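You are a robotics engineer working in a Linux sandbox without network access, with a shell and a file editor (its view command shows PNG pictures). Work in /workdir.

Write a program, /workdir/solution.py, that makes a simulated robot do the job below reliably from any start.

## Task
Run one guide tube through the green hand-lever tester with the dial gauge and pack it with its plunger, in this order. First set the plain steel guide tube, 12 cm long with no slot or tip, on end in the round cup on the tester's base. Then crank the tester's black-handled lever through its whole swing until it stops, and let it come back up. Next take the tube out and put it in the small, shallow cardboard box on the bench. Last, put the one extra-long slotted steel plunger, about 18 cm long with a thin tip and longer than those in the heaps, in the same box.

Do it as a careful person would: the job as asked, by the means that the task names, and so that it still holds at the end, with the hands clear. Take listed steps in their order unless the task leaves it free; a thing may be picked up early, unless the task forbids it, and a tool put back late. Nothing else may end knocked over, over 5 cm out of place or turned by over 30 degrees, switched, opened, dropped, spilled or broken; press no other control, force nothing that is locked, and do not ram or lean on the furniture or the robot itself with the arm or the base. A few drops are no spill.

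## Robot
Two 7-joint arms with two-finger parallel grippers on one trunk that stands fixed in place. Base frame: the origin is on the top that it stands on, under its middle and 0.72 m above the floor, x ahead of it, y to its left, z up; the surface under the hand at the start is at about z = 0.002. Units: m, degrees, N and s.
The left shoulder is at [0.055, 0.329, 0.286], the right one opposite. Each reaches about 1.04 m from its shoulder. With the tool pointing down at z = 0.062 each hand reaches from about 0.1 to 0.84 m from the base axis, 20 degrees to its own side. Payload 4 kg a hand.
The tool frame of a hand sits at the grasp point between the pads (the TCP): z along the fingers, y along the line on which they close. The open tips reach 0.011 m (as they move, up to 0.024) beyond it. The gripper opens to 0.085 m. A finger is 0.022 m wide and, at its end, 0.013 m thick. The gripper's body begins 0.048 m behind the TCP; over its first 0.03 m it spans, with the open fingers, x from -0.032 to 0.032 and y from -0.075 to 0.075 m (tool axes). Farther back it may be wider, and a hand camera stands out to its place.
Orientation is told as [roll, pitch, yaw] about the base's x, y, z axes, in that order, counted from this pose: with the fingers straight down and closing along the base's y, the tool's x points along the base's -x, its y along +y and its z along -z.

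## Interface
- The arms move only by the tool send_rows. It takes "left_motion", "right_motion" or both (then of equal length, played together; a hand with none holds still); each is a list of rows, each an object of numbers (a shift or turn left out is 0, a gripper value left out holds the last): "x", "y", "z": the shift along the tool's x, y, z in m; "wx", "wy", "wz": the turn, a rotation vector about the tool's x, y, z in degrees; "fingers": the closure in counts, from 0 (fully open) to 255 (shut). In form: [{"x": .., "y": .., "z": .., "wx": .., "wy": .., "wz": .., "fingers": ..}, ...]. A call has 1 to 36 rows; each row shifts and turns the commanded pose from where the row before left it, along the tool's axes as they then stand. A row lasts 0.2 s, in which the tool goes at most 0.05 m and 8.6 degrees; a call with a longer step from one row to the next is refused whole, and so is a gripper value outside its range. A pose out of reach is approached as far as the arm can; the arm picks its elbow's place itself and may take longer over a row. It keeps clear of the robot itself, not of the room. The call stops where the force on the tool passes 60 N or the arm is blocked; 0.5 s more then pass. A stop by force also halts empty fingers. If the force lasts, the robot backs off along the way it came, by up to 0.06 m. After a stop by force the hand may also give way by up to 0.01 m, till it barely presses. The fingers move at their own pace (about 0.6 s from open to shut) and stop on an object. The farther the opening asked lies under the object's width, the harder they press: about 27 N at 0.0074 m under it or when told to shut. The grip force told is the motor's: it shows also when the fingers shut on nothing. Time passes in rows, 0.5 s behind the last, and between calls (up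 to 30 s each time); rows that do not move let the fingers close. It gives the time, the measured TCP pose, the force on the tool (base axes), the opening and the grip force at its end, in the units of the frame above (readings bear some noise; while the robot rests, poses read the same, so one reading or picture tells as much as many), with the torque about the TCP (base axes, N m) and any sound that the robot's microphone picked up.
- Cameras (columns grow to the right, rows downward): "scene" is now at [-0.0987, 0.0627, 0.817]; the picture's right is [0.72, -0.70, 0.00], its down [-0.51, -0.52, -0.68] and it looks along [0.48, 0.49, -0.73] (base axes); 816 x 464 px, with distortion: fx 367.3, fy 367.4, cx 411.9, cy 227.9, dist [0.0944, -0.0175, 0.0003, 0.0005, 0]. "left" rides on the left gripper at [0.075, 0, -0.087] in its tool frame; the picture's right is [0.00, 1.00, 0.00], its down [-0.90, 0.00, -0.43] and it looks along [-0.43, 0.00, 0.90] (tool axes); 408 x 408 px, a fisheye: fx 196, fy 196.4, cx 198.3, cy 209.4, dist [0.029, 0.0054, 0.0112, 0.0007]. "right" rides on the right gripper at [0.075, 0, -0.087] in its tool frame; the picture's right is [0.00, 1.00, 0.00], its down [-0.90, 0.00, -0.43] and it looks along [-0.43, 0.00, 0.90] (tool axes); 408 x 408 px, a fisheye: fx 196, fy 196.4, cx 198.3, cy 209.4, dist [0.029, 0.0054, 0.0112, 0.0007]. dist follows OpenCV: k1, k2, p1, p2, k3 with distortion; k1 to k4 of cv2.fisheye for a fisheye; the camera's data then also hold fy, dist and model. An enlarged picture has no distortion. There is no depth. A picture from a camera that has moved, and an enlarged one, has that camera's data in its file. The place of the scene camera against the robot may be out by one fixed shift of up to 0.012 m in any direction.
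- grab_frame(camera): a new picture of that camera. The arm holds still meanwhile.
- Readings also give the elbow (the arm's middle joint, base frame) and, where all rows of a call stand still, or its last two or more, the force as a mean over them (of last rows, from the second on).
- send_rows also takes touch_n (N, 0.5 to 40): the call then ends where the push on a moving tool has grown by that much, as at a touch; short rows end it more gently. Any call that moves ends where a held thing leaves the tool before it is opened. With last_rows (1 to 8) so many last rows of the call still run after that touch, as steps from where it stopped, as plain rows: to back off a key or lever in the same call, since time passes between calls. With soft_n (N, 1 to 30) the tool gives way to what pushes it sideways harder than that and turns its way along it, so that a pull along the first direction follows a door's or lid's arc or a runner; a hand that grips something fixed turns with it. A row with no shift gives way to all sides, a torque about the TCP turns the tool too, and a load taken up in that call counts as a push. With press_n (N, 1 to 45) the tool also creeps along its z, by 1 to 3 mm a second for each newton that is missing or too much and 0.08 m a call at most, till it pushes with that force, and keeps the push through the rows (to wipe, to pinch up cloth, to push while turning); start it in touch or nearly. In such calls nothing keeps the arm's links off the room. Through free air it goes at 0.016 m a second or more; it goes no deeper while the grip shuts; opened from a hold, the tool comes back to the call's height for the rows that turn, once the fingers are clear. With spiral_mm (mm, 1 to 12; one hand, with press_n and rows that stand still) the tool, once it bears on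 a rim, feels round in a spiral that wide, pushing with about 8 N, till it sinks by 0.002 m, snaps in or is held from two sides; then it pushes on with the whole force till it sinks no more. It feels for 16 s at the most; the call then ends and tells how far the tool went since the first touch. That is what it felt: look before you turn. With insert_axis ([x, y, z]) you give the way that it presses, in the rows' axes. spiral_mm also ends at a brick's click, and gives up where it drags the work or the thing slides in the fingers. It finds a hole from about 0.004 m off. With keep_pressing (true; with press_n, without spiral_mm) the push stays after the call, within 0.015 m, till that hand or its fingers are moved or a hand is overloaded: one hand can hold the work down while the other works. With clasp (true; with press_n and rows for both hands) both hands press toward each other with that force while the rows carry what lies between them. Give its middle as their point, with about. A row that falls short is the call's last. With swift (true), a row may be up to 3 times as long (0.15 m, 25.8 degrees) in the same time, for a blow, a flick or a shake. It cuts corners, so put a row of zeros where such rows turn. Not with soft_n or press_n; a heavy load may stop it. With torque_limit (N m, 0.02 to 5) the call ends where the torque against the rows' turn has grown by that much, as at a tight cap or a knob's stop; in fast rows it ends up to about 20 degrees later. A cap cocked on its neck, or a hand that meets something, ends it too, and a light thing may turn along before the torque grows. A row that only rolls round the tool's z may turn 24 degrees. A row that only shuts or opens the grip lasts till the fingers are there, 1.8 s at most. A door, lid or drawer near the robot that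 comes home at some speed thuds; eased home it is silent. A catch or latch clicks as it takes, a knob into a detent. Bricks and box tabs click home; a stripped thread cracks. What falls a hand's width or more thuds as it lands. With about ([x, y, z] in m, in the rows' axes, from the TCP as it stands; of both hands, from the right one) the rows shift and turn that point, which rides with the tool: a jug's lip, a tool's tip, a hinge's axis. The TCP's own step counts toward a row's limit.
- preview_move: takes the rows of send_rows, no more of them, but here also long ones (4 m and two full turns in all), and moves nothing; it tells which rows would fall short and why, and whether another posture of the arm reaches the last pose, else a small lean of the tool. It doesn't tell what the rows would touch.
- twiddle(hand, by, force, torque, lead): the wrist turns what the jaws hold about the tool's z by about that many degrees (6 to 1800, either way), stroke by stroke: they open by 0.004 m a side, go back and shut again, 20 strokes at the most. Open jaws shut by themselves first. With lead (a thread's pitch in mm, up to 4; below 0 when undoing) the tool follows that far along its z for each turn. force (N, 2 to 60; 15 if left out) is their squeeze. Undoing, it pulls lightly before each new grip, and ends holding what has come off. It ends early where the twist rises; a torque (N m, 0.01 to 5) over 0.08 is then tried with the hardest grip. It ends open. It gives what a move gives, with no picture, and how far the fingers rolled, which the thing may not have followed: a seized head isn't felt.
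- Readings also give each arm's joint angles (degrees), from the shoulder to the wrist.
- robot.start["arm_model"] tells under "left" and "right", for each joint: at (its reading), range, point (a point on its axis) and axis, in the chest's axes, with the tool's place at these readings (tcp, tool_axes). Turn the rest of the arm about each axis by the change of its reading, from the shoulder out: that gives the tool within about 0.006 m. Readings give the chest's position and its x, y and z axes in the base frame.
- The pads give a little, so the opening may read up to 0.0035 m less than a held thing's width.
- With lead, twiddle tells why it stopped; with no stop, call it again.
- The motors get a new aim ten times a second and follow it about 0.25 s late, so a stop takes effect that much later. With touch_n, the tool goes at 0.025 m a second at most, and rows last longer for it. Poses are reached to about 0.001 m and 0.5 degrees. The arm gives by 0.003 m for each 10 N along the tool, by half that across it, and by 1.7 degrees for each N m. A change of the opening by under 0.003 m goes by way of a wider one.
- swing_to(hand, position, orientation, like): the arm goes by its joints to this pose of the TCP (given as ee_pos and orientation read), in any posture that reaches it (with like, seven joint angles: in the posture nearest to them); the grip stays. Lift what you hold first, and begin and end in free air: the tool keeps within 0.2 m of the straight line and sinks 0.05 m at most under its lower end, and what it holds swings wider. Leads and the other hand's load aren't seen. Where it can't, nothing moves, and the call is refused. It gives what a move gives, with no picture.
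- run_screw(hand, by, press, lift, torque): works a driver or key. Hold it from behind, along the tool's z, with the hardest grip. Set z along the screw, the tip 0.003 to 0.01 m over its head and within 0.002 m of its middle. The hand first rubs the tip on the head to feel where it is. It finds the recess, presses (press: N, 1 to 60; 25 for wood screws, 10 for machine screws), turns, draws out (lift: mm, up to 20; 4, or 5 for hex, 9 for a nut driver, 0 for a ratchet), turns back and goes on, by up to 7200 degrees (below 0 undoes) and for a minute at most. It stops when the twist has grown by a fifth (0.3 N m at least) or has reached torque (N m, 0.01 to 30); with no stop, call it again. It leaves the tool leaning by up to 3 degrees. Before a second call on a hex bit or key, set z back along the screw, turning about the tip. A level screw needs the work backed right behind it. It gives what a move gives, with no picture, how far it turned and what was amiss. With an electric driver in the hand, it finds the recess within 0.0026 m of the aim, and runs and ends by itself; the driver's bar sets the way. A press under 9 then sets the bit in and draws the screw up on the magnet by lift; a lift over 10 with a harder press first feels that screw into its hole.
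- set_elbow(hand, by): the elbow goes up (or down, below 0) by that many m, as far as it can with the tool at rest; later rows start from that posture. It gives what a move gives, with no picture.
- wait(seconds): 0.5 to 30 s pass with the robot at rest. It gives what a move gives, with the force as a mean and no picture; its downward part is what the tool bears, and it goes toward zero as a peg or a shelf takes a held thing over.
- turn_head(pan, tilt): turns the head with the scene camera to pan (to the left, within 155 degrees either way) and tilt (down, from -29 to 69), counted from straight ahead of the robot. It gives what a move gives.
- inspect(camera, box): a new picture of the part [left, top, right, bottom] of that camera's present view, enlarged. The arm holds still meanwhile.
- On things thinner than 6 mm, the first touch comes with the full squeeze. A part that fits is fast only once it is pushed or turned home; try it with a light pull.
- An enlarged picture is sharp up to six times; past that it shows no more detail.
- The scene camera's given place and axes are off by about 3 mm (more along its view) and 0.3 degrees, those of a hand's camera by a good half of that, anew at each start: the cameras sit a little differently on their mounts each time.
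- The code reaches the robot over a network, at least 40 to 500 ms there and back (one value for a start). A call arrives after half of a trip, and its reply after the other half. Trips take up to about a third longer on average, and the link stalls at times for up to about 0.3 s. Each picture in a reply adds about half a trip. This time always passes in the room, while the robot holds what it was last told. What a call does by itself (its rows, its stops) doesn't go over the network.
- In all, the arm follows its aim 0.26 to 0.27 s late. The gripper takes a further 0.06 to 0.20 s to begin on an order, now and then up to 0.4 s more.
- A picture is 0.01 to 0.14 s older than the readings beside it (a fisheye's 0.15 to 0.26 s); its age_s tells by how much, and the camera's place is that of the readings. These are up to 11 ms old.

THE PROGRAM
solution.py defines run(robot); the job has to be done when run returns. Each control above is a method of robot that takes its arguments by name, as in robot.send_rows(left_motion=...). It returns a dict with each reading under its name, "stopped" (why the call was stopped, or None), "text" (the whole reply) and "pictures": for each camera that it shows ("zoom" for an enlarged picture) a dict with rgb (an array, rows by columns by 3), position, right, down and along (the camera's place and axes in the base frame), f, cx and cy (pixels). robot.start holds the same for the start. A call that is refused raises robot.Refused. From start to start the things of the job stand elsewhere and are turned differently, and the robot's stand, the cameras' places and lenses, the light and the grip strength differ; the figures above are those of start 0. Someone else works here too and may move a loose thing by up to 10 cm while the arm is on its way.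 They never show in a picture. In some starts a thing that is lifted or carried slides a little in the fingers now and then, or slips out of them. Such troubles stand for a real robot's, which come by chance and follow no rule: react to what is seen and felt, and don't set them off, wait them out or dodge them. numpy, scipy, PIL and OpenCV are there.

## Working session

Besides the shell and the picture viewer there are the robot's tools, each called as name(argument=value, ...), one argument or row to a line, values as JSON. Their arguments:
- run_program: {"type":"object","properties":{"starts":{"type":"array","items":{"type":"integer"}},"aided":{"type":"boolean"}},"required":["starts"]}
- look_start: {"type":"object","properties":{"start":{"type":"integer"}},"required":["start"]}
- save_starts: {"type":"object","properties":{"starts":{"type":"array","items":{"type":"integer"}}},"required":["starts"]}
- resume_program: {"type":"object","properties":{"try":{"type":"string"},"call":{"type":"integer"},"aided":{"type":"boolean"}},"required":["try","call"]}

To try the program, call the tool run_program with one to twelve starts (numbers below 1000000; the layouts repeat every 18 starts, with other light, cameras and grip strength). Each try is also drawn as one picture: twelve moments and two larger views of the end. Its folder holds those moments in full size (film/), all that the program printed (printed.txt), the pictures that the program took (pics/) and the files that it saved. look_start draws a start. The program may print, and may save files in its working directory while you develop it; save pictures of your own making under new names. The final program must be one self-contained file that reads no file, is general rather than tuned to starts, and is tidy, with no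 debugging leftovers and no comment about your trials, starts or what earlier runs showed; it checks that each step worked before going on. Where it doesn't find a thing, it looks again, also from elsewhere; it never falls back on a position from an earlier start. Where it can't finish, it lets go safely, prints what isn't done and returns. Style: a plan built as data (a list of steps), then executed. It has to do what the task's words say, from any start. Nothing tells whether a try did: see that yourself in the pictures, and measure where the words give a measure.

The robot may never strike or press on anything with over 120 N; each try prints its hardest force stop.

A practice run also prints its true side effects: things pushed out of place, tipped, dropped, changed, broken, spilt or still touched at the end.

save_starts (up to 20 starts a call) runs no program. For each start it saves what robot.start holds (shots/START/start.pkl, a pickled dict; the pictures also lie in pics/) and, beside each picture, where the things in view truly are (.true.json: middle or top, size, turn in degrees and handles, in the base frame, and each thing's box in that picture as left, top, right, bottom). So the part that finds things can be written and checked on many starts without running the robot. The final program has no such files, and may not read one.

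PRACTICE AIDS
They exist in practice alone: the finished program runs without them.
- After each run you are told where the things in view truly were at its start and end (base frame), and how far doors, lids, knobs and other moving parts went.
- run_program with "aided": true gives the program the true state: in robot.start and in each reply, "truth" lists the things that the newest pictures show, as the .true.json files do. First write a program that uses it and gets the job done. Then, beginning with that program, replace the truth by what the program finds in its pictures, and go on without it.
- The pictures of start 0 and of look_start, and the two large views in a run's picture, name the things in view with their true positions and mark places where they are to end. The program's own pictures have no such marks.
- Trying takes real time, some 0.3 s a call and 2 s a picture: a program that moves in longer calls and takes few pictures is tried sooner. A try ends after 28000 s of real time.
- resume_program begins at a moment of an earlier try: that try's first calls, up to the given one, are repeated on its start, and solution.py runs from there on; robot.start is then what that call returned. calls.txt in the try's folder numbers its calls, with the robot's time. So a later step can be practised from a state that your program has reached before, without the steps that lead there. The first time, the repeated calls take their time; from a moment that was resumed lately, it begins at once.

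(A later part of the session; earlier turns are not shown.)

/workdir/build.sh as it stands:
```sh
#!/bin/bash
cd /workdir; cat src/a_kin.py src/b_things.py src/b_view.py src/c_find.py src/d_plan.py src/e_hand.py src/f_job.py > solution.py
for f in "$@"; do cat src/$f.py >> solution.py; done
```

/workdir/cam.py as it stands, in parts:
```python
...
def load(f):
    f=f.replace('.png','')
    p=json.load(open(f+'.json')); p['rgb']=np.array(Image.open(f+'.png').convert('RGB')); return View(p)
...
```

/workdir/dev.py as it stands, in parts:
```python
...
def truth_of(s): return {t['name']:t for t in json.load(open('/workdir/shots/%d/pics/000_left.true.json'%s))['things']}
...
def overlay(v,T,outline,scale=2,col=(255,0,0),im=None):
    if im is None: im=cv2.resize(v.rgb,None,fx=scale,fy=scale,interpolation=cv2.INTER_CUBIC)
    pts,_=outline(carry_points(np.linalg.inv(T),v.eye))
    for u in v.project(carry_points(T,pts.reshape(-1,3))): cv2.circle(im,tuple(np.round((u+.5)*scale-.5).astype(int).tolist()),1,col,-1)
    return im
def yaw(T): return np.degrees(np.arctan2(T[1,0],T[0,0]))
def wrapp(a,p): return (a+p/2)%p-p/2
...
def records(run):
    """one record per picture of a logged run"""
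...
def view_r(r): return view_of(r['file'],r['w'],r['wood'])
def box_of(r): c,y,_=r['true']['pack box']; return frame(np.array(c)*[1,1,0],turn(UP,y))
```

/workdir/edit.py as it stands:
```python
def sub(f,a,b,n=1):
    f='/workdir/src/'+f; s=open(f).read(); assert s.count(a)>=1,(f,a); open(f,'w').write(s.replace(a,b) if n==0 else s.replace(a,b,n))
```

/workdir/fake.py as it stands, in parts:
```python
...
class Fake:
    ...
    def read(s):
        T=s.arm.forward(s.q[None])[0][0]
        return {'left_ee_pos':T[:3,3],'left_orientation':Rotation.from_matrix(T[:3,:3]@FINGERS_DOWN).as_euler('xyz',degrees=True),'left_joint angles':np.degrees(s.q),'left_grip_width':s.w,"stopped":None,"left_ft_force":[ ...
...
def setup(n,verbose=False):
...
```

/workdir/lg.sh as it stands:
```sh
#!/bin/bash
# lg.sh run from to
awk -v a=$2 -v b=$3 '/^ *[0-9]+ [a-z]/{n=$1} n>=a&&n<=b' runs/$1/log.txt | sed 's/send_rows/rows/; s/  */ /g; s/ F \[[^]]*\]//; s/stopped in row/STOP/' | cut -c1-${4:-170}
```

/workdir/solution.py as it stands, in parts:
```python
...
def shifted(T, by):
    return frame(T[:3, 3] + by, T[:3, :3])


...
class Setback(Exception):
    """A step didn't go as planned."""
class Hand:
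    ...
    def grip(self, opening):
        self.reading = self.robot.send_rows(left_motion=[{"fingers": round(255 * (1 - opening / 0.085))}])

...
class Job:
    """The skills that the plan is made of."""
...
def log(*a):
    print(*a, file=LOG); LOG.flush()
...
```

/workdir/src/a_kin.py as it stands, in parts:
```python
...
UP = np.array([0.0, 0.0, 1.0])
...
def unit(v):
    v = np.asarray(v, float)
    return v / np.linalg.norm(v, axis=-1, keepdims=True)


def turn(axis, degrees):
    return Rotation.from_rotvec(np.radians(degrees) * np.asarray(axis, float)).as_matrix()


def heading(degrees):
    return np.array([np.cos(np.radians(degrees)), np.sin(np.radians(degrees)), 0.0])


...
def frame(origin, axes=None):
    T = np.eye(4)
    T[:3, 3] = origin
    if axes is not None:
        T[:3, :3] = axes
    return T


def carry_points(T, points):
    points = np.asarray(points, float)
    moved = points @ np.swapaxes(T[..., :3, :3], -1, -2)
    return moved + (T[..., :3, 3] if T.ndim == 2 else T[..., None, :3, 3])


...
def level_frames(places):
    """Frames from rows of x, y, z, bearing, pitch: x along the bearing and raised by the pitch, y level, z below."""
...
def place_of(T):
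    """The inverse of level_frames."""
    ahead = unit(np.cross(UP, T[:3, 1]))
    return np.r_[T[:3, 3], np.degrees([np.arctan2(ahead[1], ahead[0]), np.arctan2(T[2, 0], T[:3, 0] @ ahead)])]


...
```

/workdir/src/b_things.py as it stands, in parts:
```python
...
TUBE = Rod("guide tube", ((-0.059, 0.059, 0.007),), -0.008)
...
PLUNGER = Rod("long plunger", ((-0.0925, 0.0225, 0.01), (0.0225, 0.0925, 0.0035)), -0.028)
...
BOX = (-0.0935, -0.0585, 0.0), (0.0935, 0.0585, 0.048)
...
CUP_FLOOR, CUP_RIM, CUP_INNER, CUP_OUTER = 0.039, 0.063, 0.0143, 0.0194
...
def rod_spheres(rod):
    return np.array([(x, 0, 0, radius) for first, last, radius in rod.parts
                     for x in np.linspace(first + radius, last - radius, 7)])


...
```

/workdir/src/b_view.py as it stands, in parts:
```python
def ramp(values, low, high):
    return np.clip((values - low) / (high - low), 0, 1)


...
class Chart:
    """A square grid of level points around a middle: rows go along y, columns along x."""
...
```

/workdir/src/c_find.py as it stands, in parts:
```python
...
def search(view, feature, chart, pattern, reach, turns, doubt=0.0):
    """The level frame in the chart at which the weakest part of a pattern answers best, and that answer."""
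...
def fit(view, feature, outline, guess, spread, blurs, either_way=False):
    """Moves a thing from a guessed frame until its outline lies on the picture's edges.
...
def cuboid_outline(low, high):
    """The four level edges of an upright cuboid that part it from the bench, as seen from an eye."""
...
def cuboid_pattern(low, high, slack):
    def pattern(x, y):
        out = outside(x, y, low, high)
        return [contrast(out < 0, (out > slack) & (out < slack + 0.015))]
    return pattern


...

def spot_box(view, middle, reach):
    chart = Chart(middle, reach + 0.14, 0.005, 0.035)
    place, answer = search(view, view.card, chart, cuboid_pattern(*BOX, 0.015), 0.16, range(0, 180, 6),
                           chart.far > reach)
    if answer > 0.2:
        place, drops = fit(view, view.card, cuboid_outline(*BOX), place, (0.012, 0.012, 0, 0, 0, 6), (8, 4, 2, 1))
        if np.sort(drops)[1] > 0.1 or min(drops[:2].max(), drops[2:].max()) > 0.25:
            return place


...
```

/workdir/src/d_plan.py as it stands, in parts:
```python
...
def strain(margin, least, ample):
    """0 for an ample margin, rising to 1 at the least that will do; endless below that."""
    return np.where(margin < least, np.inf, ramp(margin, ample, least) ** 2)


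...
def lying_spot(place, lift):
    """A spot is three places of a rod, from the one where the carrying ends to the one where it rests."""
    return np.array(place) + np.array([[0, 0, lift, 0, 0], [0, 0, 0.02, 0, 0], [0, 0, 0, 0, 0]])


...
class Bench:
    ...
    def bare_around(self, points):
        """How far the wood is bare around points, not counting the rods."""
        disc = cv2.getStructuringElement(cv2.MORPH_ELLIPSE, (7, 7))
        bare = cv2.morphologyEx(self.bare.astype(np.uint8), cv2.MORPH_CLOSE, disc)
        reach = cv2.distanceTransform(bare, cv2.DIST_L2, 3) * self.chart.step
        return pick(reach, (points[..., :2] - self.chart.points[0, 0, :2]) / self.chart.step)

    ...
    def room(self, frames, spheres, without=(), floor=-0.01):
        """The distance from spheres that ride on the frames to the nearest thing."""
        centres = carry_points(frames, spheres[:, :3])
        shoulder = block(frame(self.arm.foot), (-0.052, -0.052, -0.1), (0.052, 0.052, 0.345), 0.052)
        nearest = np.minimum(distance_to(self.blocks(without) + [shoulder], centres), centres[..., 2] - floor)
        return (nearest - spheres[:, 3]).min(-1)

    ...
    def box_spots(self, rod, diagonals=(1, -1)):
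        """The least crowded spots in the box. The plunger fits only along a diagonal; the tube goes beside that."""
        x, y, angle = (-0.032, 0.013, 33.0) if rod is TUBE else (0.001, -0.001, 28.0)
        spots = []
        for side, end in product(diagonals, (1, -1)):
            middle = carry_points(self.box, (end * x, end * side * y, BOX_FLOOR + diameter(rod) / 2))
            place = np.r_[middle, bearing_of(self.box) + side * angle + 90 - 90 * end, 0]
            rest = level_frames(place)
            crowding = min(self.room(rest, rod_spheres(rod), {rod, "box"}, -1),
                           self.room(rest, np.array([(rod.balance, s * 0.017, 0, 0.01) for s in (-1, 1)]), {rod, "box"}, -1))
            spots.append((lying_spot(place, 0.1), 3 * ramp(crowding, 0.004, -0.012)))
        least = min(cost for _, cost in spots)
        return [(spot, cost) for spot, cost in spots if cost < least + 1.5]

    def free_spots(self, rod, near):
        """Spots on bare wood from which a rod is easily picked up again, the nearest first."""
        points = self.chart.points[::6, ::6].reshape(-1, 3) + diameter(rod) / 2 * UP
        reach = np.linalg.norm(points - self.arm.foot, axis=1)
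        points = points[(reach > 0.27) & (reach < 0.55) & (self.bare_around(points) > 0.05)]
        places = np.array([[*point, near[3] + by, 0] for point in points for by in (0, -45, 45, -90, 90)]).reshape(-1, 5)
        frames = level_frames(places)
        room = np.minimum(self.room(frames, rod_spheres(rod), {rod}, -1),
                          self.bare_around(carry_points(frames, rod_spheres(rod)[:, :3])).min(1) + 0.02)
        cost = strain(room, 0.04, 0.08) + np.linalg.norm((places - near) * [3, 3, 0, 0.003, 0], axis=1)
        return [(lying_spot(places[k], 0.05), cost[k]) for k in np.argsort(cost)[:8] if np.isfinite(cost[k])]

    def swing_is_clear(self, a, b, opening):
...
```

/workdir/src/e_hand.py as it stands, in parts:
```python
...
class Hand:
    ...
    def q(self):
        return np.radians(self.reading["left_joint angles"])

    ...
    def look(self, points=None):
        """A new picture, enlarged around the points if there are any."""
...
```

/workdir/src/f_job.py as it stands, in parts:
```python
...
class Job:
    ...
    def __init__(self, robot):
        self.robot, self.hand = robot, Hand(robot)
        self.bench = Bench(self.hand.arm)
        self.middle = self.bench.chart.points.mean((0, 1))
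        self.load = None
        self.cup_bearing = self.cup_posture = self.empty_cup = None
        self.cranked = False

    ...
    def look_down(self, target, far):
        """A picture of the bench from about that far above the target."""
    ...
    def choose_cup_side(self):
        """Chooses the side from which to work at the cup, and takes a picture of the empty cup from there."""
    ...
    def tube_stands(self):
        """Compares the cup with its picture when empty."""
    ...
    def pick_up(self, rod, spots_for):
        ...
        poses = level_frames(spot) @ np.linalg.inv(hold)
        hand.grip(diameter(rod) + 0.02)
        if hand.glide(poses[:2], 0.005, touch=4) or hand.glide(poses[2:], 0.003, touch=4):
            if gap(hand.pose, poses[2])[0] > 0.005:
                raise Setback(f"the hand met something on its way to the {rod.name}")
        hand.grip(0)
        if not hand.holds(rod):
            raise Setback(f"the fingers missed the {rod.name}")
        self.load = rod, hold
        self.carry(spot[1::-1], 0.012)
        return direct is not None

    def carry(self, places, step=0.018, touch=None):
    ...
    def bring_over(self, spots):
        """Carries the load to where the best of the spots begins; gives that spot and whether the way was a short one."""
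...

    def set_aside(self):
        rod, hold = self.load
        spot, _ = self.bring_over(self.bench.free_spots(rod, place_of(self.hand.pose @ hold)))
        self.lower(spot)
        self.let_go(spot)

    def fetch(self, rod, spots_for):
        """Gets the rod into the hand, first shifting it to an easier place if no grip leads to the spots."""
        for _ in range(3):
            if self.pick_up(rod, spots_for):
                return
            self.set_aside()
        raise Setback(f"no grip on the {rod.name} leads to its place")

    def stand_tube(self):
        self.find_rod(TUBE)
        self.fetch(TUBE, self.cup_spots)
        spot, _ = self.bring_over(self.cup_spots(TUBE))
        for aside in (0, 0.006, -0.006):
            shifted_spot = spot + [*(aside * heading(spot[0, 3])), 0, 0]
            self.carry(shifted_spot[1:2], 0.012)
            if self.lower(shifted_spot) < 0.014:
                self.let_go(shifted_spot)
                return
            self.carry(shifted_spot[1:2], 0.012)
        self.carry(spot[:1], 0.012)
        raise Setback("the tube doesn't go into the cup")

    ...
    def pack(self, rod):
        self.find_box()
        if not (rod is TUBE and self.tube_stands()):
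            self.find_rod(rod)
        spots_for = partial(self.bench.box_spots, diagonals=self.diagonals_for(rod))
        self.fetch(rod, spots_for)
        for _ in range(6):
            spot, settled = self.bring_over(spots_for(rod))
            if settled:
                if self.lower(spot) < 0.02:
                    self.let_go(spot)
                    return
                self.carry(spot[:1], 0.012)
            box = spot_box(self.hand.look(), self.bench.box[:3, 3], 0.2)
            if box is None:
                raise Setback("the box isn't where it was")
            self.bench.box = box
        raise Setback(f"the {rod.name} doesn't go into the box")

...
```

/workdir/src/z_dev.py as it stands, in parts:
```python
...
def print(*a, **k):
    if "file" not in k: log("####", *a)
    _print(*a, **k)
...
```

```bash
cd /workdir && ./lg.sh 013_start106 68 92 190 | grep -v "^ TRUE long\|swing_to\| rows " | cut -c1-150; cat t9.py; cat > t10.py <<'E'
from dev import *
ims=[]
for run in ('013_start102','013_start103','013_start101'):
    r=[r for r in records('runs/'+run) if r['kind']=='inspect'][0]; v=view_r(r)
    m=re.search(r'fit \(\[([\d.]+) ([\d.]+)',r['after'][0]); T=frame([float(m[1]),float(m[2]),0]); G=frame(np.array(r['true']["tester's cup"][0])*[1,1,0])
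    im=overlay(v,T,rim_outline,1); ims.append(overlay(v,G,rim_outline,1,(0,255,0),im))
Image.fromarray(np.hstack(ims)).save('pics/cup13.png')
E
python3 t10.py
```

```text
 TRUE guide tube ([0.31, 0.586, 0.098], -62.0, 180) in tool [0.008 0.0001 0.0149]
 TRUE guide tube ([0.385, 0.533, 0.139], -68.0, 180) in tool [0.0097 0.0002 0.0141]
 TRUE guide tube ([0.585, 0.257, 0.114], -133.0, 90) in tool [0.0095 0.0004 0.0138]
 > bring_over ([[0.585, 0.259, 0.111, 316.895, 0.0], [0.585, 0.259, 0.031, 316.895, 0.0], [0.585, 0.259, 0.011, 316.895, 0.0]] False) 1.4s
 71 grab_frame pic 13
 TRUE guide tube ([0.585, 0.257, 0.113], -133.0, 90) in tool [0.0094 0.0004 0.0148]
 > search ([0.6288 0.2657 0.0000 b168.0 p0.0] 0.6259789) 0.3s
 > fit ([0.6199 0.2657 0.0000 b169.8 p0.0] [0.084, 0.731, 0.191, 0.72]) 0.1s
 TRUE guide tube ([0.587, 0.258, 0.113], -133.0, 90) in tool [0.0091 0.0004 0.0146]
 > bring_over ([[0.586, 0.259, 0.111, 316.774, 0.0], [0.586, 0.259, 0.031, 316.774, 0.0], [0.586, 0.259, 0.011, 316.774, 0.0]] True) 1.6s
 HOLD guide tube [0.0079 0.0000 0.0167 b0.0 p10.0]
 TRUE guide tube ([0.587, 0.259, 0.026], -133.0, 90) in tool [ 0.0089 -0.0003 0.0142]
 TRUE guide tube ([0.588, 0.258, 0.017], -133.0, 90) in tool [ 0.0098 -0.0003 0.0147]
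 > lower 0.004 0.0s
 TRUE guide tube ([0.589, 0.26, 0.011], -133.0, 90) in tool [ 0.0082 -0.0025 0.0205]
 79 grab_frame pic 14
 > search ([0.6199 0.2657 0.0000 b168.0 p0.0] 0.75374126) 0.3s
 > fit ([0.6187 0.2657 0.0000 b170.0 p0.0] [0.634, 0.762, 0.096, 0.691]) 0.0s
 80 grab_frame pic 15
 > search ([0.5887 0.2567 0.0000 b-40.0 p0.0] 0.074) 3.6s
 > search ([0.5887 0.2627 0.0000 b140.0 p0.0] 0.536) 0.9s
 > fit ([0.5893 0.2587 0.0110 b137.4 p0.0] [0.334, 0.381, 0.12, 0.616, 0.102, 0.647, 0.067, 0.658]) 0.1s
 > spot_rod guide tube [0.5893 0.2587 0.0110 b137.4 p0.0] 4.6s
 > packed guide tube True 5.1s
#### Done: put the guide tube in the box
 83 grab_frame pic 16
 > search ([0.6187 0.2657 0.0000 b168.0 p0.0] 0.74605536) 0.3s
 > fit ([0.6188 0.2654 0.0000 b169.9 p0.0] [0.636, 0.74, 0.114, 0.666]) 0.1s
 86 grab_frame pic 17
 > search ([0.1786 0.2956 0.0000 b90.0 p0.0] 0.437) 4.5s
 > fit ([0.1785 0.2925 0.0100 b89.3 p0.0] [0.404, 0.289, 0.142, 0.486, 0.15, 0.324, 0.211, 0.222, 0.495, 0.476, 0.532, 0.518]) 0.1s
 > spot_rod long plunger [0.1785 0.2925 0.0100 b89.3 p0.0] 4.7s
 > choose_grip long plunger ([0.0214 0.0000 0.0399 b0.0 p40.0] [[0.179, 0.293, 0.08, 89.329, 0.0], [0.179, 0.293, 0.03, 89.329, 0.0], [0.179, 0.293, 0
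 91 grab_frame pic 18
 > search ([0.1815 0.2925 0.0000 b90.0 p0.0] 0.451) 4.1s
 > fit ([0.1812 0.2928 0.0100 b91.1 p0.0] [0.356, 0.272, 0.429, 0.001, 0.399, 0.08, 0.347, 0.054, 0.484, 0.419, 0.441, 0.455]) 0.1s
 > spot_rod long plunger [0.1812 0.2928 0.0100 b91.1 p0.0] 4.2s
from dev import *
import dev
A={}
def search2(*a,**k):
    r=search0(*a,**k); A['a']=r[1]; return r[0],1
def fit2(*a,**k):
    r=fit0(*a,**k); A['d']=r[1]; return r
search0,fit0=search,fit; dev.search=search2; dev.fit=fit2
ims=[]
for run in sorted(glob.glob('runs/%s_*'%sys.argv[1])):
    R=[r for r in records(run) if r['kind']=='grab_frame' and r['w']<.025]
    for r in R[:2]:
        v=view_r(r); b=box_of(r); p=dev.spot_box(v,b[:3,3],.2)
        print(run[-7:],r['w'],'%.2f'%A['a'],A['d'].round(2),None if p is None else ((carry_points(np.linalg.inv(b),p[:3,3])[:2]*1e3).round(1),round(wrapp(yaw(p)-yaw(b),180),1)))
        if r['w']>.017: ims.append(overlay(v,b if p is None else p,cuboid_outline(*BOX),1))
montage(ims[:8],'/tmp/m.png',4)
```

View /workdir/pics/cup13.png

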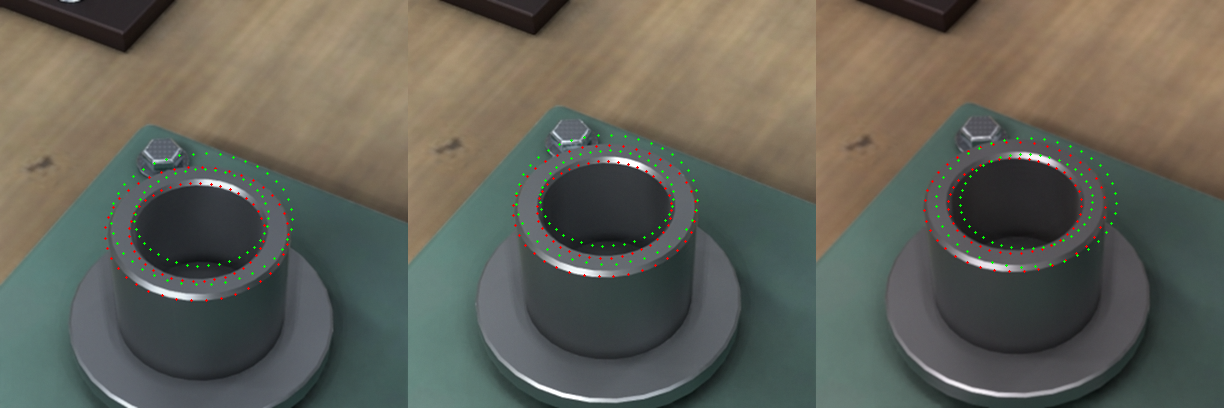

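```bash
cd /workdir && python3 - <<'E'
from edit import sub
sub('d_plan.py','''            crowding = min(self.room(rest, rod_spheres(rod), {rod, "box"}, -1),
                           self.room(rest, np.array([(rod.balance, s * 0.017, 0, 0.01) for s in (-1, 1)]), {rod, "box"}, -1))
            spots.append((lying_spot(place, 0.1), 3 * ramp(crowding, 0.004, -0.012)))
        least = min(cost for _, cost in spots)
        return [(spot, cost) for spot, cost in spots if cost < least + 1.5]''','''            for_rod, for_fingers = (self.room(rest, spheres, {rod, "box"}, -1) for spheres in (rod_spheres(rod), fingers))
            spots.append((lying_spot(place, 0.1), 4 * ramp(for_rod, 0.0, -0.007) + ramp(for_fingers, 0.004, -0.012)))
        least = min(cost for _, cost in spots)
        return [(spot, cost) for spot, cost in spots if cost < least + 2]''')
sub('d_plan.py','''        spots = []
        for side, end in product(diagonals''','''        fingers = np.array([(rod.balance, side * 0.017, 0, 0.01) for side in (-1, 1)])
        spots = []
        for side, end in product(diagonals''')
sub('c_find.py','''def spot_box(view, middle, reach):
    chart = Chart(middle, reach + 0.14, 0.005, 0.035)
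    place, answer = search(view, view.card, chart, cuboid_pattern(*BOX, 0.015), 0.16, range(0, 180, 6),
                           chart.far > reach)
    if answer > 0.2:
        place, drops = fit(view, view.card, cuboid_outline(*BOX), place, (0.012, 0.012, 0, 0, 0, 6), (8, 4, 2, 1))
        if np.sort(drops)[1] > 0.1 or min(drops[:2].max(), drops[2:].max()) > 0.25:
            return place
''','''def spot_box(view, middle, reach, hints=()):
    """The box's frame. A half hidden box can mislead the search, so the frames in hints are tried as well."""
    chart = Chart(middle, reach + 0.14, 0.005, 0.035)
    found, answer = search(view, view.card, chart, cuboid_pattern(*BOX, 0.015), 0.16, range(0, 180, 6), chart.far > reach)
    place, drops = max((fit(view, view.card, cuboid_outline(*BOX), guess, (0.012, 0.012, 0, 0, 0, 6), (8, 4, 2, 1))
                        for guess in (found, *hints)), key=lambda fitted: fitted[1].sum())
    if answer > 0.2 and (np.sort(drops)[1] > 0.1 or min(drops[:2].max(), drops[2:].max()) > 0.25):
        return place
''')
sub('f_job.py','''spot_box(self.hand.look(), self.bench.box[:3, 3], 0.2)''','''spot_box(self.hand.look(), self.bench.box[:3, 3], 0.2, [self.bench.box])''')
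E
cat > t11.py <<'E'
from dev import *
import dev
A={}
fit0=fit
def fit2(*a,**k):
    r=fit0(*a,**k); A.setdefault('d',[]).append(r[1].round(2)); return r
dev.fit=fit2
for run in sorted(glob.glob('runs/01[123]_*')):
    R=[r for r in records(run) if r['kind']=='grab_frame' and r['w']<.025]
    for r in R[:2]:
        A.clear(); v=view_r(r); b=box_of(r); p=dev.spot_box(v,b[:3,3],.2,[b@frame([.002,-.002,0],turn(UP,1))])
        e=None if p is None else np.r_[carry_points(np.linalg.inv(b),p[:3,3])[:2]*1e3,wrapp(yaw(p)-yaw(b),180)].round(1)
        if e is None or np.abs(e).max()>3.5 or abs(e[2])>1.5: print(run[5:],r['w'],A['d'],e)
E
cat > t12.py <<'E'
from dev import *
E=[]
for run in sorted(glob.glob('runs/01[123]_*')):
    R=[r for r in records(run) if r['kind']=='inspect']; G=np.array(R[0]['true']["tester's cup"][0])*[1,1,0]
    m=re.search(r'fit \(\[([\d.]+) ([\d.]+)',R[0]['after'][0]); T=frame([float(m[1]),float(m[2]),0])
    v0=view_r(R[0]); v=view_r(R[1]); T2,d=fit(v,v.light,rim_outline,T,(0.006,0.006,0,0,0,0),(6,3,1.5,1))
    rays=[(w.eye,unit(t[:3,3]+CUP_RIM*UP-w.eye)) for w,t in ((v0,T),(v,T2))]
    M=[np.eye(3)-np.outer(u,u) for _,u in rays]; P=np.linalg.solve(sum(M),sum(m@e for m,(e,_) in zip(M,rays)))-CUP_RIM*UP
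    e=np.r_[(T[:3,3]-G)[:2],(T2[:3,3]-G)[:2],((T+T2)[:3,3]/2-G)[:2],P-G]*1e3; E.append(e)
    if len(E)%4==0: print(run[5:],e.round(1),d.mean().round(2),rays[0][1].round(2),rays[1][1].round(2))
E=np.array(E); print('rms',np.sqrt((E**2).mean(0)).round(1),'mean',E.mean(0).round(1),'max',np.abs(E).max(0).round(1))
E
python3 t11.py & python3 t12.py; wait
```

```text
011_start3 [ 0.1 -1.9  5.3 -6.3  2.7 -4.1  1.7 -3.5 -2.2] 0.27 [ 0.39 -0.63 -0.67] [-0.63  0.62 -0.46]
011_start8 [-0.3  1.1  3.4 -3.2  1.5 -1.  -4.6  4.1 -5.3] 0.27 [-0.63  0.37 -0.69] [-0.63  0.62 -0.46]
012_start12 [ 1.4  0.7  1.1 -0.2  1.2  0.3  0.1  1.2 -1. ] 0.37 [-0.63  0.37 -0.68] [-0.63  0.63 -0.45]
012_start9 [-1.2  2.7  0.4 -0.1 -0.4  1.3 -0.4  1.8 -1.1] 0.68 [ 0.37 -0.63 -0.68] [-0.23  0.86 -0.45]
013_start103 [-1.3  3.2  0.   1.4 -0.6  2.3 -0.9  2.5 -0.7] 0.32 [ 0.38 -0.62 -0.69] [-0.63  0.63 -0.46]
013_start107 [-0.8 -0.8  3.8 -2.   1.5 -1.4  0.1 -0.  -1.1] 0.37 [-0.63  0.37 -0.68] [-0.62  0.63 -0.46]
013_start111 [-0.2  0.8  2.  -1.6  0.9 -0.4 -2.4  2.4 -2.9] 0.35 [-0.63  0.37 -0.69] [-0.63  0.63 -0.46]
rms [1.4 1.7 2.5 2.8 1.4 1.6 3.2 3.  3.2] mean [ 0.4  0.5  1.4 -1.   0.9 -0.3 -0.3  1.  -1.4] max [2.9 4.2 5.3 6.3 2.7 4.2 8.8 7.  7.7]
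011_start8 0.02 [array([0.43, 0.05, 0.13, 0.29]), array([0.43, 0.05, 0.13, 0.29])] [-0.1 -5.1  1.7]
013_start102 0.0206 [array([ 0.67, -0.  ,  0.67,  0.1 ]), array([ 0.68, -0.  ,  0.67,  0.1 ])] [-4.5 -1.3 -0.2]
```

```bash
cd /workdir && python3 - <<'E'
from edit import sub
sub('f_job.py','''        for aside in (0, 0.006, -0.006):
            shifted_spot = spot + [*(aside * heading(spot[0, 3])), 0, 0]
''','''        for aside, way in ((0, 0), (0.006, 0), (0.006, 180), (0.005, 90), (0.005, 270)):
            shifted_spot = spot + [*(aside * heading(spot[0, 3] + way)), 0, 0]
''')
E
cat > t13.py <<'E'
from fake import *
import io,contextlib
for n in map(int,sys.argv[1:]):
    out=[]
    R,job=setup(n)
    with contextlib.redirect_stdout(io.StringIO()):
        job.look_down(job.bench.tester[:3,3],.28); job.choose_cup_side()
        bo=job.bring_over; state={'in':False}
        def bring(spots):
            r=bo(spots)
            if not state['in'] and (r[1] is False or not r[1]):
                state['in']=True; keep=(R.q.copy(),R.w,job.hand.reading,dict(job.bench.rods),job.load); rod=job.load[0]; t=time.time()
                try: job.set_aside(); out.append('%s->%s %.0fs'%(rod.name[-4:],place_of(job.bench.rods[rod])[[0,1,3]].round(2).tolist(),time.time()-t))
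                except Setback as e: out.append('FAIL %s %s'%(rod.name,e))
                R.q,R.w,job.hand.reading,job.bench.rods,job.load=keep; state['in']=False
            return r
        job.bring_over=bring
        job.stand_tube(); job.tube_stands(); job.pack(TUBE); job.pack(PLUNGER)
    print(n,' | '.join(out))
E
(python3 t13.py 0 1 2 3 4 5 6 7 8 > /tmp/fa.txt 2>&1 & python3 t13.py 9 10 11 12 13 14 15 16 17 > /tmp/fb.txt 2>&1; wait); cat /tmp/fa.txt /tmp/fb.txt
```

```text
0 tube->[0.57, 0.18, -0.0] 4s | tube->[0.57, 0.18, -169.0] 4s | nger->[0.33, 0.27, 96.0] 2s
1 FAIL guide tube there is no clear way for the guide tube | tube->[0.36, 0.39, -76.0] 3s | nger->[0.33, 0.39, 109.0] 3s
2 FAIL guide tube there is no clear way for the guide tube | tube->[0.6, 0.3, 29.0] 3s | nger->[0.33, 0.36, 90.0] 3s | nger->[0.6, 0.3, -135.0] 3s
3 tube->[0.57, 0.45, -0.0] 3s | tube->[0.6, 0.42, -5.0] 3s | FAIL long plunger there is no clear way for the long plunger
4 tube->[0.36, 0.27, -75.0] 3s | tube->[0.36, 0.3, -94.0] 4s | nger->[0.36, 0.3, 91.0] 4s
5 FAIL guide tube there is no clear way for the guide tube | tube->[0.36, 0.3, -87.0] 3s | FAIL long plunger there is no clear way for the long plunger
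6 FAIL guide tube there is no clear way for the guide tube | tube->[0.33, 0.39, -94.0] 3s | nger->[0.33, 0.33, 70.0] 2s
7 tube->[0.36, 0.27, -75.0] 4s | tube->[0.36, 0.33, 101.0] 3s | nger->[0.36, 0.3, 85.0] 4s
8 tube->[0.6, 0.27, 45.0] 4s | tube->[0.6, 0.27, 23.0] 3s | nger->[0.33, 0.3, 90.0] 2s | nger->[0.6, 0.27, -141.0] 2s
9 tube->[0.36, 0.27, -75.0] 3s | tube->[0.36, 0.24, -106.0] 3s | nger->[0.36, 0.27, 79.0] 3s
10 tube->[0.36, 0.27, -75.0] 3s | tube->[0.36, 0.3, 109.0] 3s | nger->[0.33, 0.3, 104.0] 3s
11 tube->[0.57, 0.24, -0.0] 3s | tube->[0.57, 0.24, -18.0] 3s | FAIL long plunger there is no clear way for the long plunger
12 FAIL guide tube there is no clear way for the guide tube | tube->[0.57, 0.21, 6.0] 3s | nger->[0.33, 0.33, 80.0] 1s
13 FAIL guide tube there is no clear way for the guide tube | tube->[0.36, 0.33, -107.0] 4s | nger->[0.33, 0.33, 113.0] 4s
14 FAIL guide tube there is no clear way for the guide tube | tube->[0.6, 0.27, -3.0] 3s | nger->[0.33, 0.33, 71.0] 2s
15 FAIL guide tube there is no clear way for the guide tube | tube->[0.36, 0.33, -111.0] 3s | nger->[0.36, 0.33, 85.0] 4s
16 tube->[0.57, 0.45, 45.0] 3s | tube->[0.6, 0.42, 2.0] 3s | FAIL long plunger there is no clear way for the long plunger
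17 FAIL guide tube there is no clear way for the guide tube | tube->[0.33, 0.39, -85.0] 4s | FAIL long plunger there is no clear way for the long plunger
```

```bash
cd /workdir && python3 - <<'E'
from edit import sub
sub('d_plan.py','''        """Spots on bare wood from which a rod is easily picked up again, the nearest first."""''','''        """Spots on bare wood from which a rod is easily picked up again: the nearest two for each of eight bearings."""''')
sub('d_plan.py','''        places = np.array([[*point, near[3] + by, 0] for point in points for by in (0, -45, 45, -90, 90)]).reshape(-1, 5)
        frames = level_frames(places)
        room = np.minimum(self.room(frames, rod_spheres(rod), {rod}, -1),
                          self.bare_around(carry_points(frames, rod_spheres(rod)[:, :3])).min(1) + 0.02)
        cost = strain(room, 0.04, 0.08) + np.linalg.norm((places - near) * [3, 3, 0, 0.003, 0], axis=1)
        return [(lying_spot(places[k], 0.05), cost[k]) for k in np.argsort(cost)[:8] if np.isfinite(cost[k])]
''','''        spots = []
        for by in range(-180, 180, 45) if len(points) else ():
            places = np.array([[*point, near[3] + by, 0] for point in points])
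            frames = level_frames(places)
            room = np.minimum(self.room(frames, rod_spheres(rod), {rod}, -1),
                              self.bare_around(carry_points(frames, rod_spheres(rod)[:, :3])).min(1) + 0.02)
            cost = strain(room, 0.04, 0.08) + np.linalg.norm((places - near) * [3, 3, 0, 0.003, 0], axis=1)
            spots += [(lying_spot(places[k], 0.05), cost[k]) for k in np.argsort(cost)[:2] if np.isfinite(cost[k])]
        return spots
''')
sub('f_job.py','''        self.load = None
        self.cup_bearing''','''        self.load = self.origin = None
        self.cup_bearing''')
sub('f_job.py','''        self.load = rod, hold
        self.carry(spot[1::-1], 0.012)''','''        self.load = rod, hold
        if spot[-1, 4] > -80:
            self.origin = spot
        self.carry(spot[1::-1], 0.012)''')
sub('f_job.py','''    def set_aside(self):
        rod, hold = self.load
        spot, _ = self.bring_over(self.bench.free_spots(rod, place_of(self.hand.pose @ hold)))
''','''    def set_aside(self, or_back=False):
        """Lays the load on free wood near where it lay or, if allowed, back in that very place."""
        spots = self.bench.free_spots(self.load[0], self.origin[-1]) + [(self.origin, 0.5)] * or_back
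        spot, _ = self.bring_over(spots)
''')
sub('f_job.py','''                self.set_aside()
            except Setback:''','''                self.set_aside(or_back=True)
            except Setback:''')
E
sed -i 's/job.set_aside();/job.set_aside(True);/' t13.py
(python3 t13.py 0 1 2 3 4 5 6 7 8 > /tmp/fa.txt 2>&1 & python3 t13.py 9 10 11 12 13 14 15 16 17 > /tmp/fb.txt 2>&1; wait); cat /tmp/fa.txt /tmp/fb.txt
```

```text
0 tube->[0.29, 0.21, 180.0] 6s | tube->[0.29, 0.21, -180.0] 5s | nger->[0.18, 0.24, 90.0] 2s
1 tube->[0.36, 0.33, 90.0] 8s | tube->[0.36, 0.33, -90.0] 8s | nger->[0.33, 0.39, 90.0] 7s
2 tube->[0.33, 0.36, 90.0] 8s | tube->[0.6, 0.3, 180.0] 8s | nger->[0.33, 0.36, 90.0] 3s | nger->[0.6, 0.3, 45.0] 3s
3 tube->[0.29, 0.26, -180.0] 7s | tube->[0.29, 0.26, 180.0] 9s | nger->[0.18, 0.29, 90.0] 2s
4 tube->[0.36, 0.24, -90.0] 8s | tube->[0.36, 0.24, -90.0] 8s | nger->[0.33, 0.27, 90.0] 7s
5 tube->[0.36, 0.3, 90.0] 8s | tube->[0.36, 0.3, -90.0] 8s | nger->[0.36, 0.33, 90.0] 7s
6 tube->[0.29, 0.26, -180.0] 3s | tube->[0.29, 0.26, -180.0] 4s | nger->[0.18, 0.29, 90.0] 2s
7 tube->[0.36, 0.24, -90.0] 9s | tube->[0.36, 0.24, 90.0] 8s | nger->[0.33, 0.27, 90.0] 8s
8 tube->[0.29, 0.26, -180.0] 8s | tube->[0.6, 0.27, -135.0] 8s | nger->[0.18, 0.29, 90.0] 4s | nger->[0.6, 0.27, 45.0] 4s
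9 tube->[0.36, 0.24, -90.0] 9s | tube->[0.36, 0.24, -90.0] 9s | nger->[0.33, 0.27, 90.0] 7s
10 tube->[0.36, 0.24, -90.0] 7s | tube->[0.36, 0.24, 90.0] 8s | nger->[0.33, 0.27, 90.0] 6s
11 tube->[0.29, 0.26, 180.0] 5s | tube->[0.29, 0.26, 180.0] 6s | nger->[0.18, 0.29, 90.0] 2s
12 tube->[0.29, 0.26, 180.0] 4s | tube->[0.29, 0.26, 180.0] 4s | nger->[0.18, 0.29, 90.0] 2s
13 tube->[0.36, 0.3, 90.0] 8s | tube->[0.36, 0.3, -90.0] 9s | nger->[0.33, 0.33, 90.0] 6s
14 tube->[0.33, 0.36, 90.0] 8s | tube->[0.33, 0.33, 90.0] 8s | nger->[0.33, 0.36, 90.0] 2s
15 tube->[0.36, 0.3, 90.0] 8s | tube->[0.36, 0.3, -90.0] 9s | nger->[0.33, 0.33, 90.0] 7s
16 tube->[0.29, 0.26, 180.0] 8s | tube->[0.29, 0.26, -180.0] 8s | nger->[0.18, 0.29, 90.0] 3s
17 tube->[0.29, 0.26, 180.0] 3s | tube->[0.29, 0.26, -180.0] 3s | nger->[0.18, 0.29, 90.0] 2s
```

```bash
cd /workdir && python3 - <<'E'
import json
from dev import truth_of
B={tuple(truth_of(n)['pack box']['top'][:2]):n for n in range(18)}
open('src/z_fault.py','w').write('''
# ---------------------------------------------------------------- fault injection (development only)
LAYOUT = %r
''' % B + '''
FAULTS = {0: [("slip", 1, 0.3)], 1: [("slip", 1, 0.8)], 2: [("slip", 2, 0.2)], 3: [("slip", 2, 0.55)], 4: [("slip", 3, 0.3)],
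          5: [("slip", 3, 0.6)], 6: [("belief",)], 7: [("slip", 1, 0.99)], 8: [("tilt", 10)], 9: [("tilt", -10)],
          10: [("slip", 1, 0.55)], 11: [("slip", 3, 0.85)], 12: [("belief",)], 13: [("slip", 2, 0.85)], 14: [("slip", 3, 0.45)],
          15: [("slip", 2, 0.05)], 16: [("slip", 1, 0.1)], 17: [("slip", 3, 0.1)]}
_init, _carry, _find_rod, _fetch, _bring = Job.__init__, Job.carry, Job.find_rod, Job.fetch, Job.bring_over
def init(self, robot):
    _init(self, robot)
    top = [t for t in robot.start["truth"] if t["name"] == "pack box"][0]["top"]
    self.faults = list(FAULTS[LAYOUT[tuple(top[:2])]]); self.count = 0; self.fooled = set()
    log("FAULTS", self.faults)
def carry(self, places, *a, **k):
    if len(places) > 20 and np.linalg.norm(places[0][:3] - places[-1][:3]) > 0.1:
        self.count += 1
        for f in self.faults:
            if f[0] == "slip" and f[1] == self.count:
                _carry(self, places[:max(1, int(f[2] * len(places) + .5))], *a, **k)
                log("#### INJECTED slip"); self.hand.grip(0.03); self.hand.grip(0)
                raise Setback("a move was stopped: the held thing left the tool")
    return _carry(self, places, *a, **k)
def find_rod(self, rod):
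    _find_rod(self, rod)
    if ("belief",) in self.faults and rod not in self.fooled:
        self.fooled.add(rod); log("#### INJECTED move")
        self.bench.rods[rod] = shifted(self.bench.rods[rod], np.array([0.08, 0.05, 0]) if rod is PLUNGER else np.array([0.03, 0.09, 0])) @ frame((0, 0, 0), turn(UP, 25))
def fetch(self, rod, spots_for):
    _fetch(self, rod, spots_for)
    if ("belief",) in self.faults and spots_for != self.cup_spots and (rod, 1) not in self.fooled:
        self.fooled.add((rod, 1)); log("#### INJECTED box move")
        by = frame(self.bench.box[:3, 3] + ([-0.07, 0.06, 0] if rod is TUBE else [0.02, 0.09, 0]), turn(UP, 20)) @ frame(-self.bench.box[:3, 3])
        self.bench.box = by @ self.bench.box
        if rod is PLUNGER: self.bench.rods[TUBE] = by @ self.bench.rods[TUBE]
    for f in self.faults:
        if f[0] == "tilt" and "tilt" not in self.fooled:
            self.fooled.add("tilt"); log("#### INJECTED tilt")
            self.load = rod, self.load[1] @ frame((0, 0, 0), turn((0, 1, 0), f[1]))
Job.__init__, Job.carry, Job.find_rod, Job.fetch = init, carry, find_rod, fetch
''')
E
./build.sh z_dev z_fault; python3 -c "import ast;ast.parse(open('solution.py').read())"
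```

```text
(no output)
```

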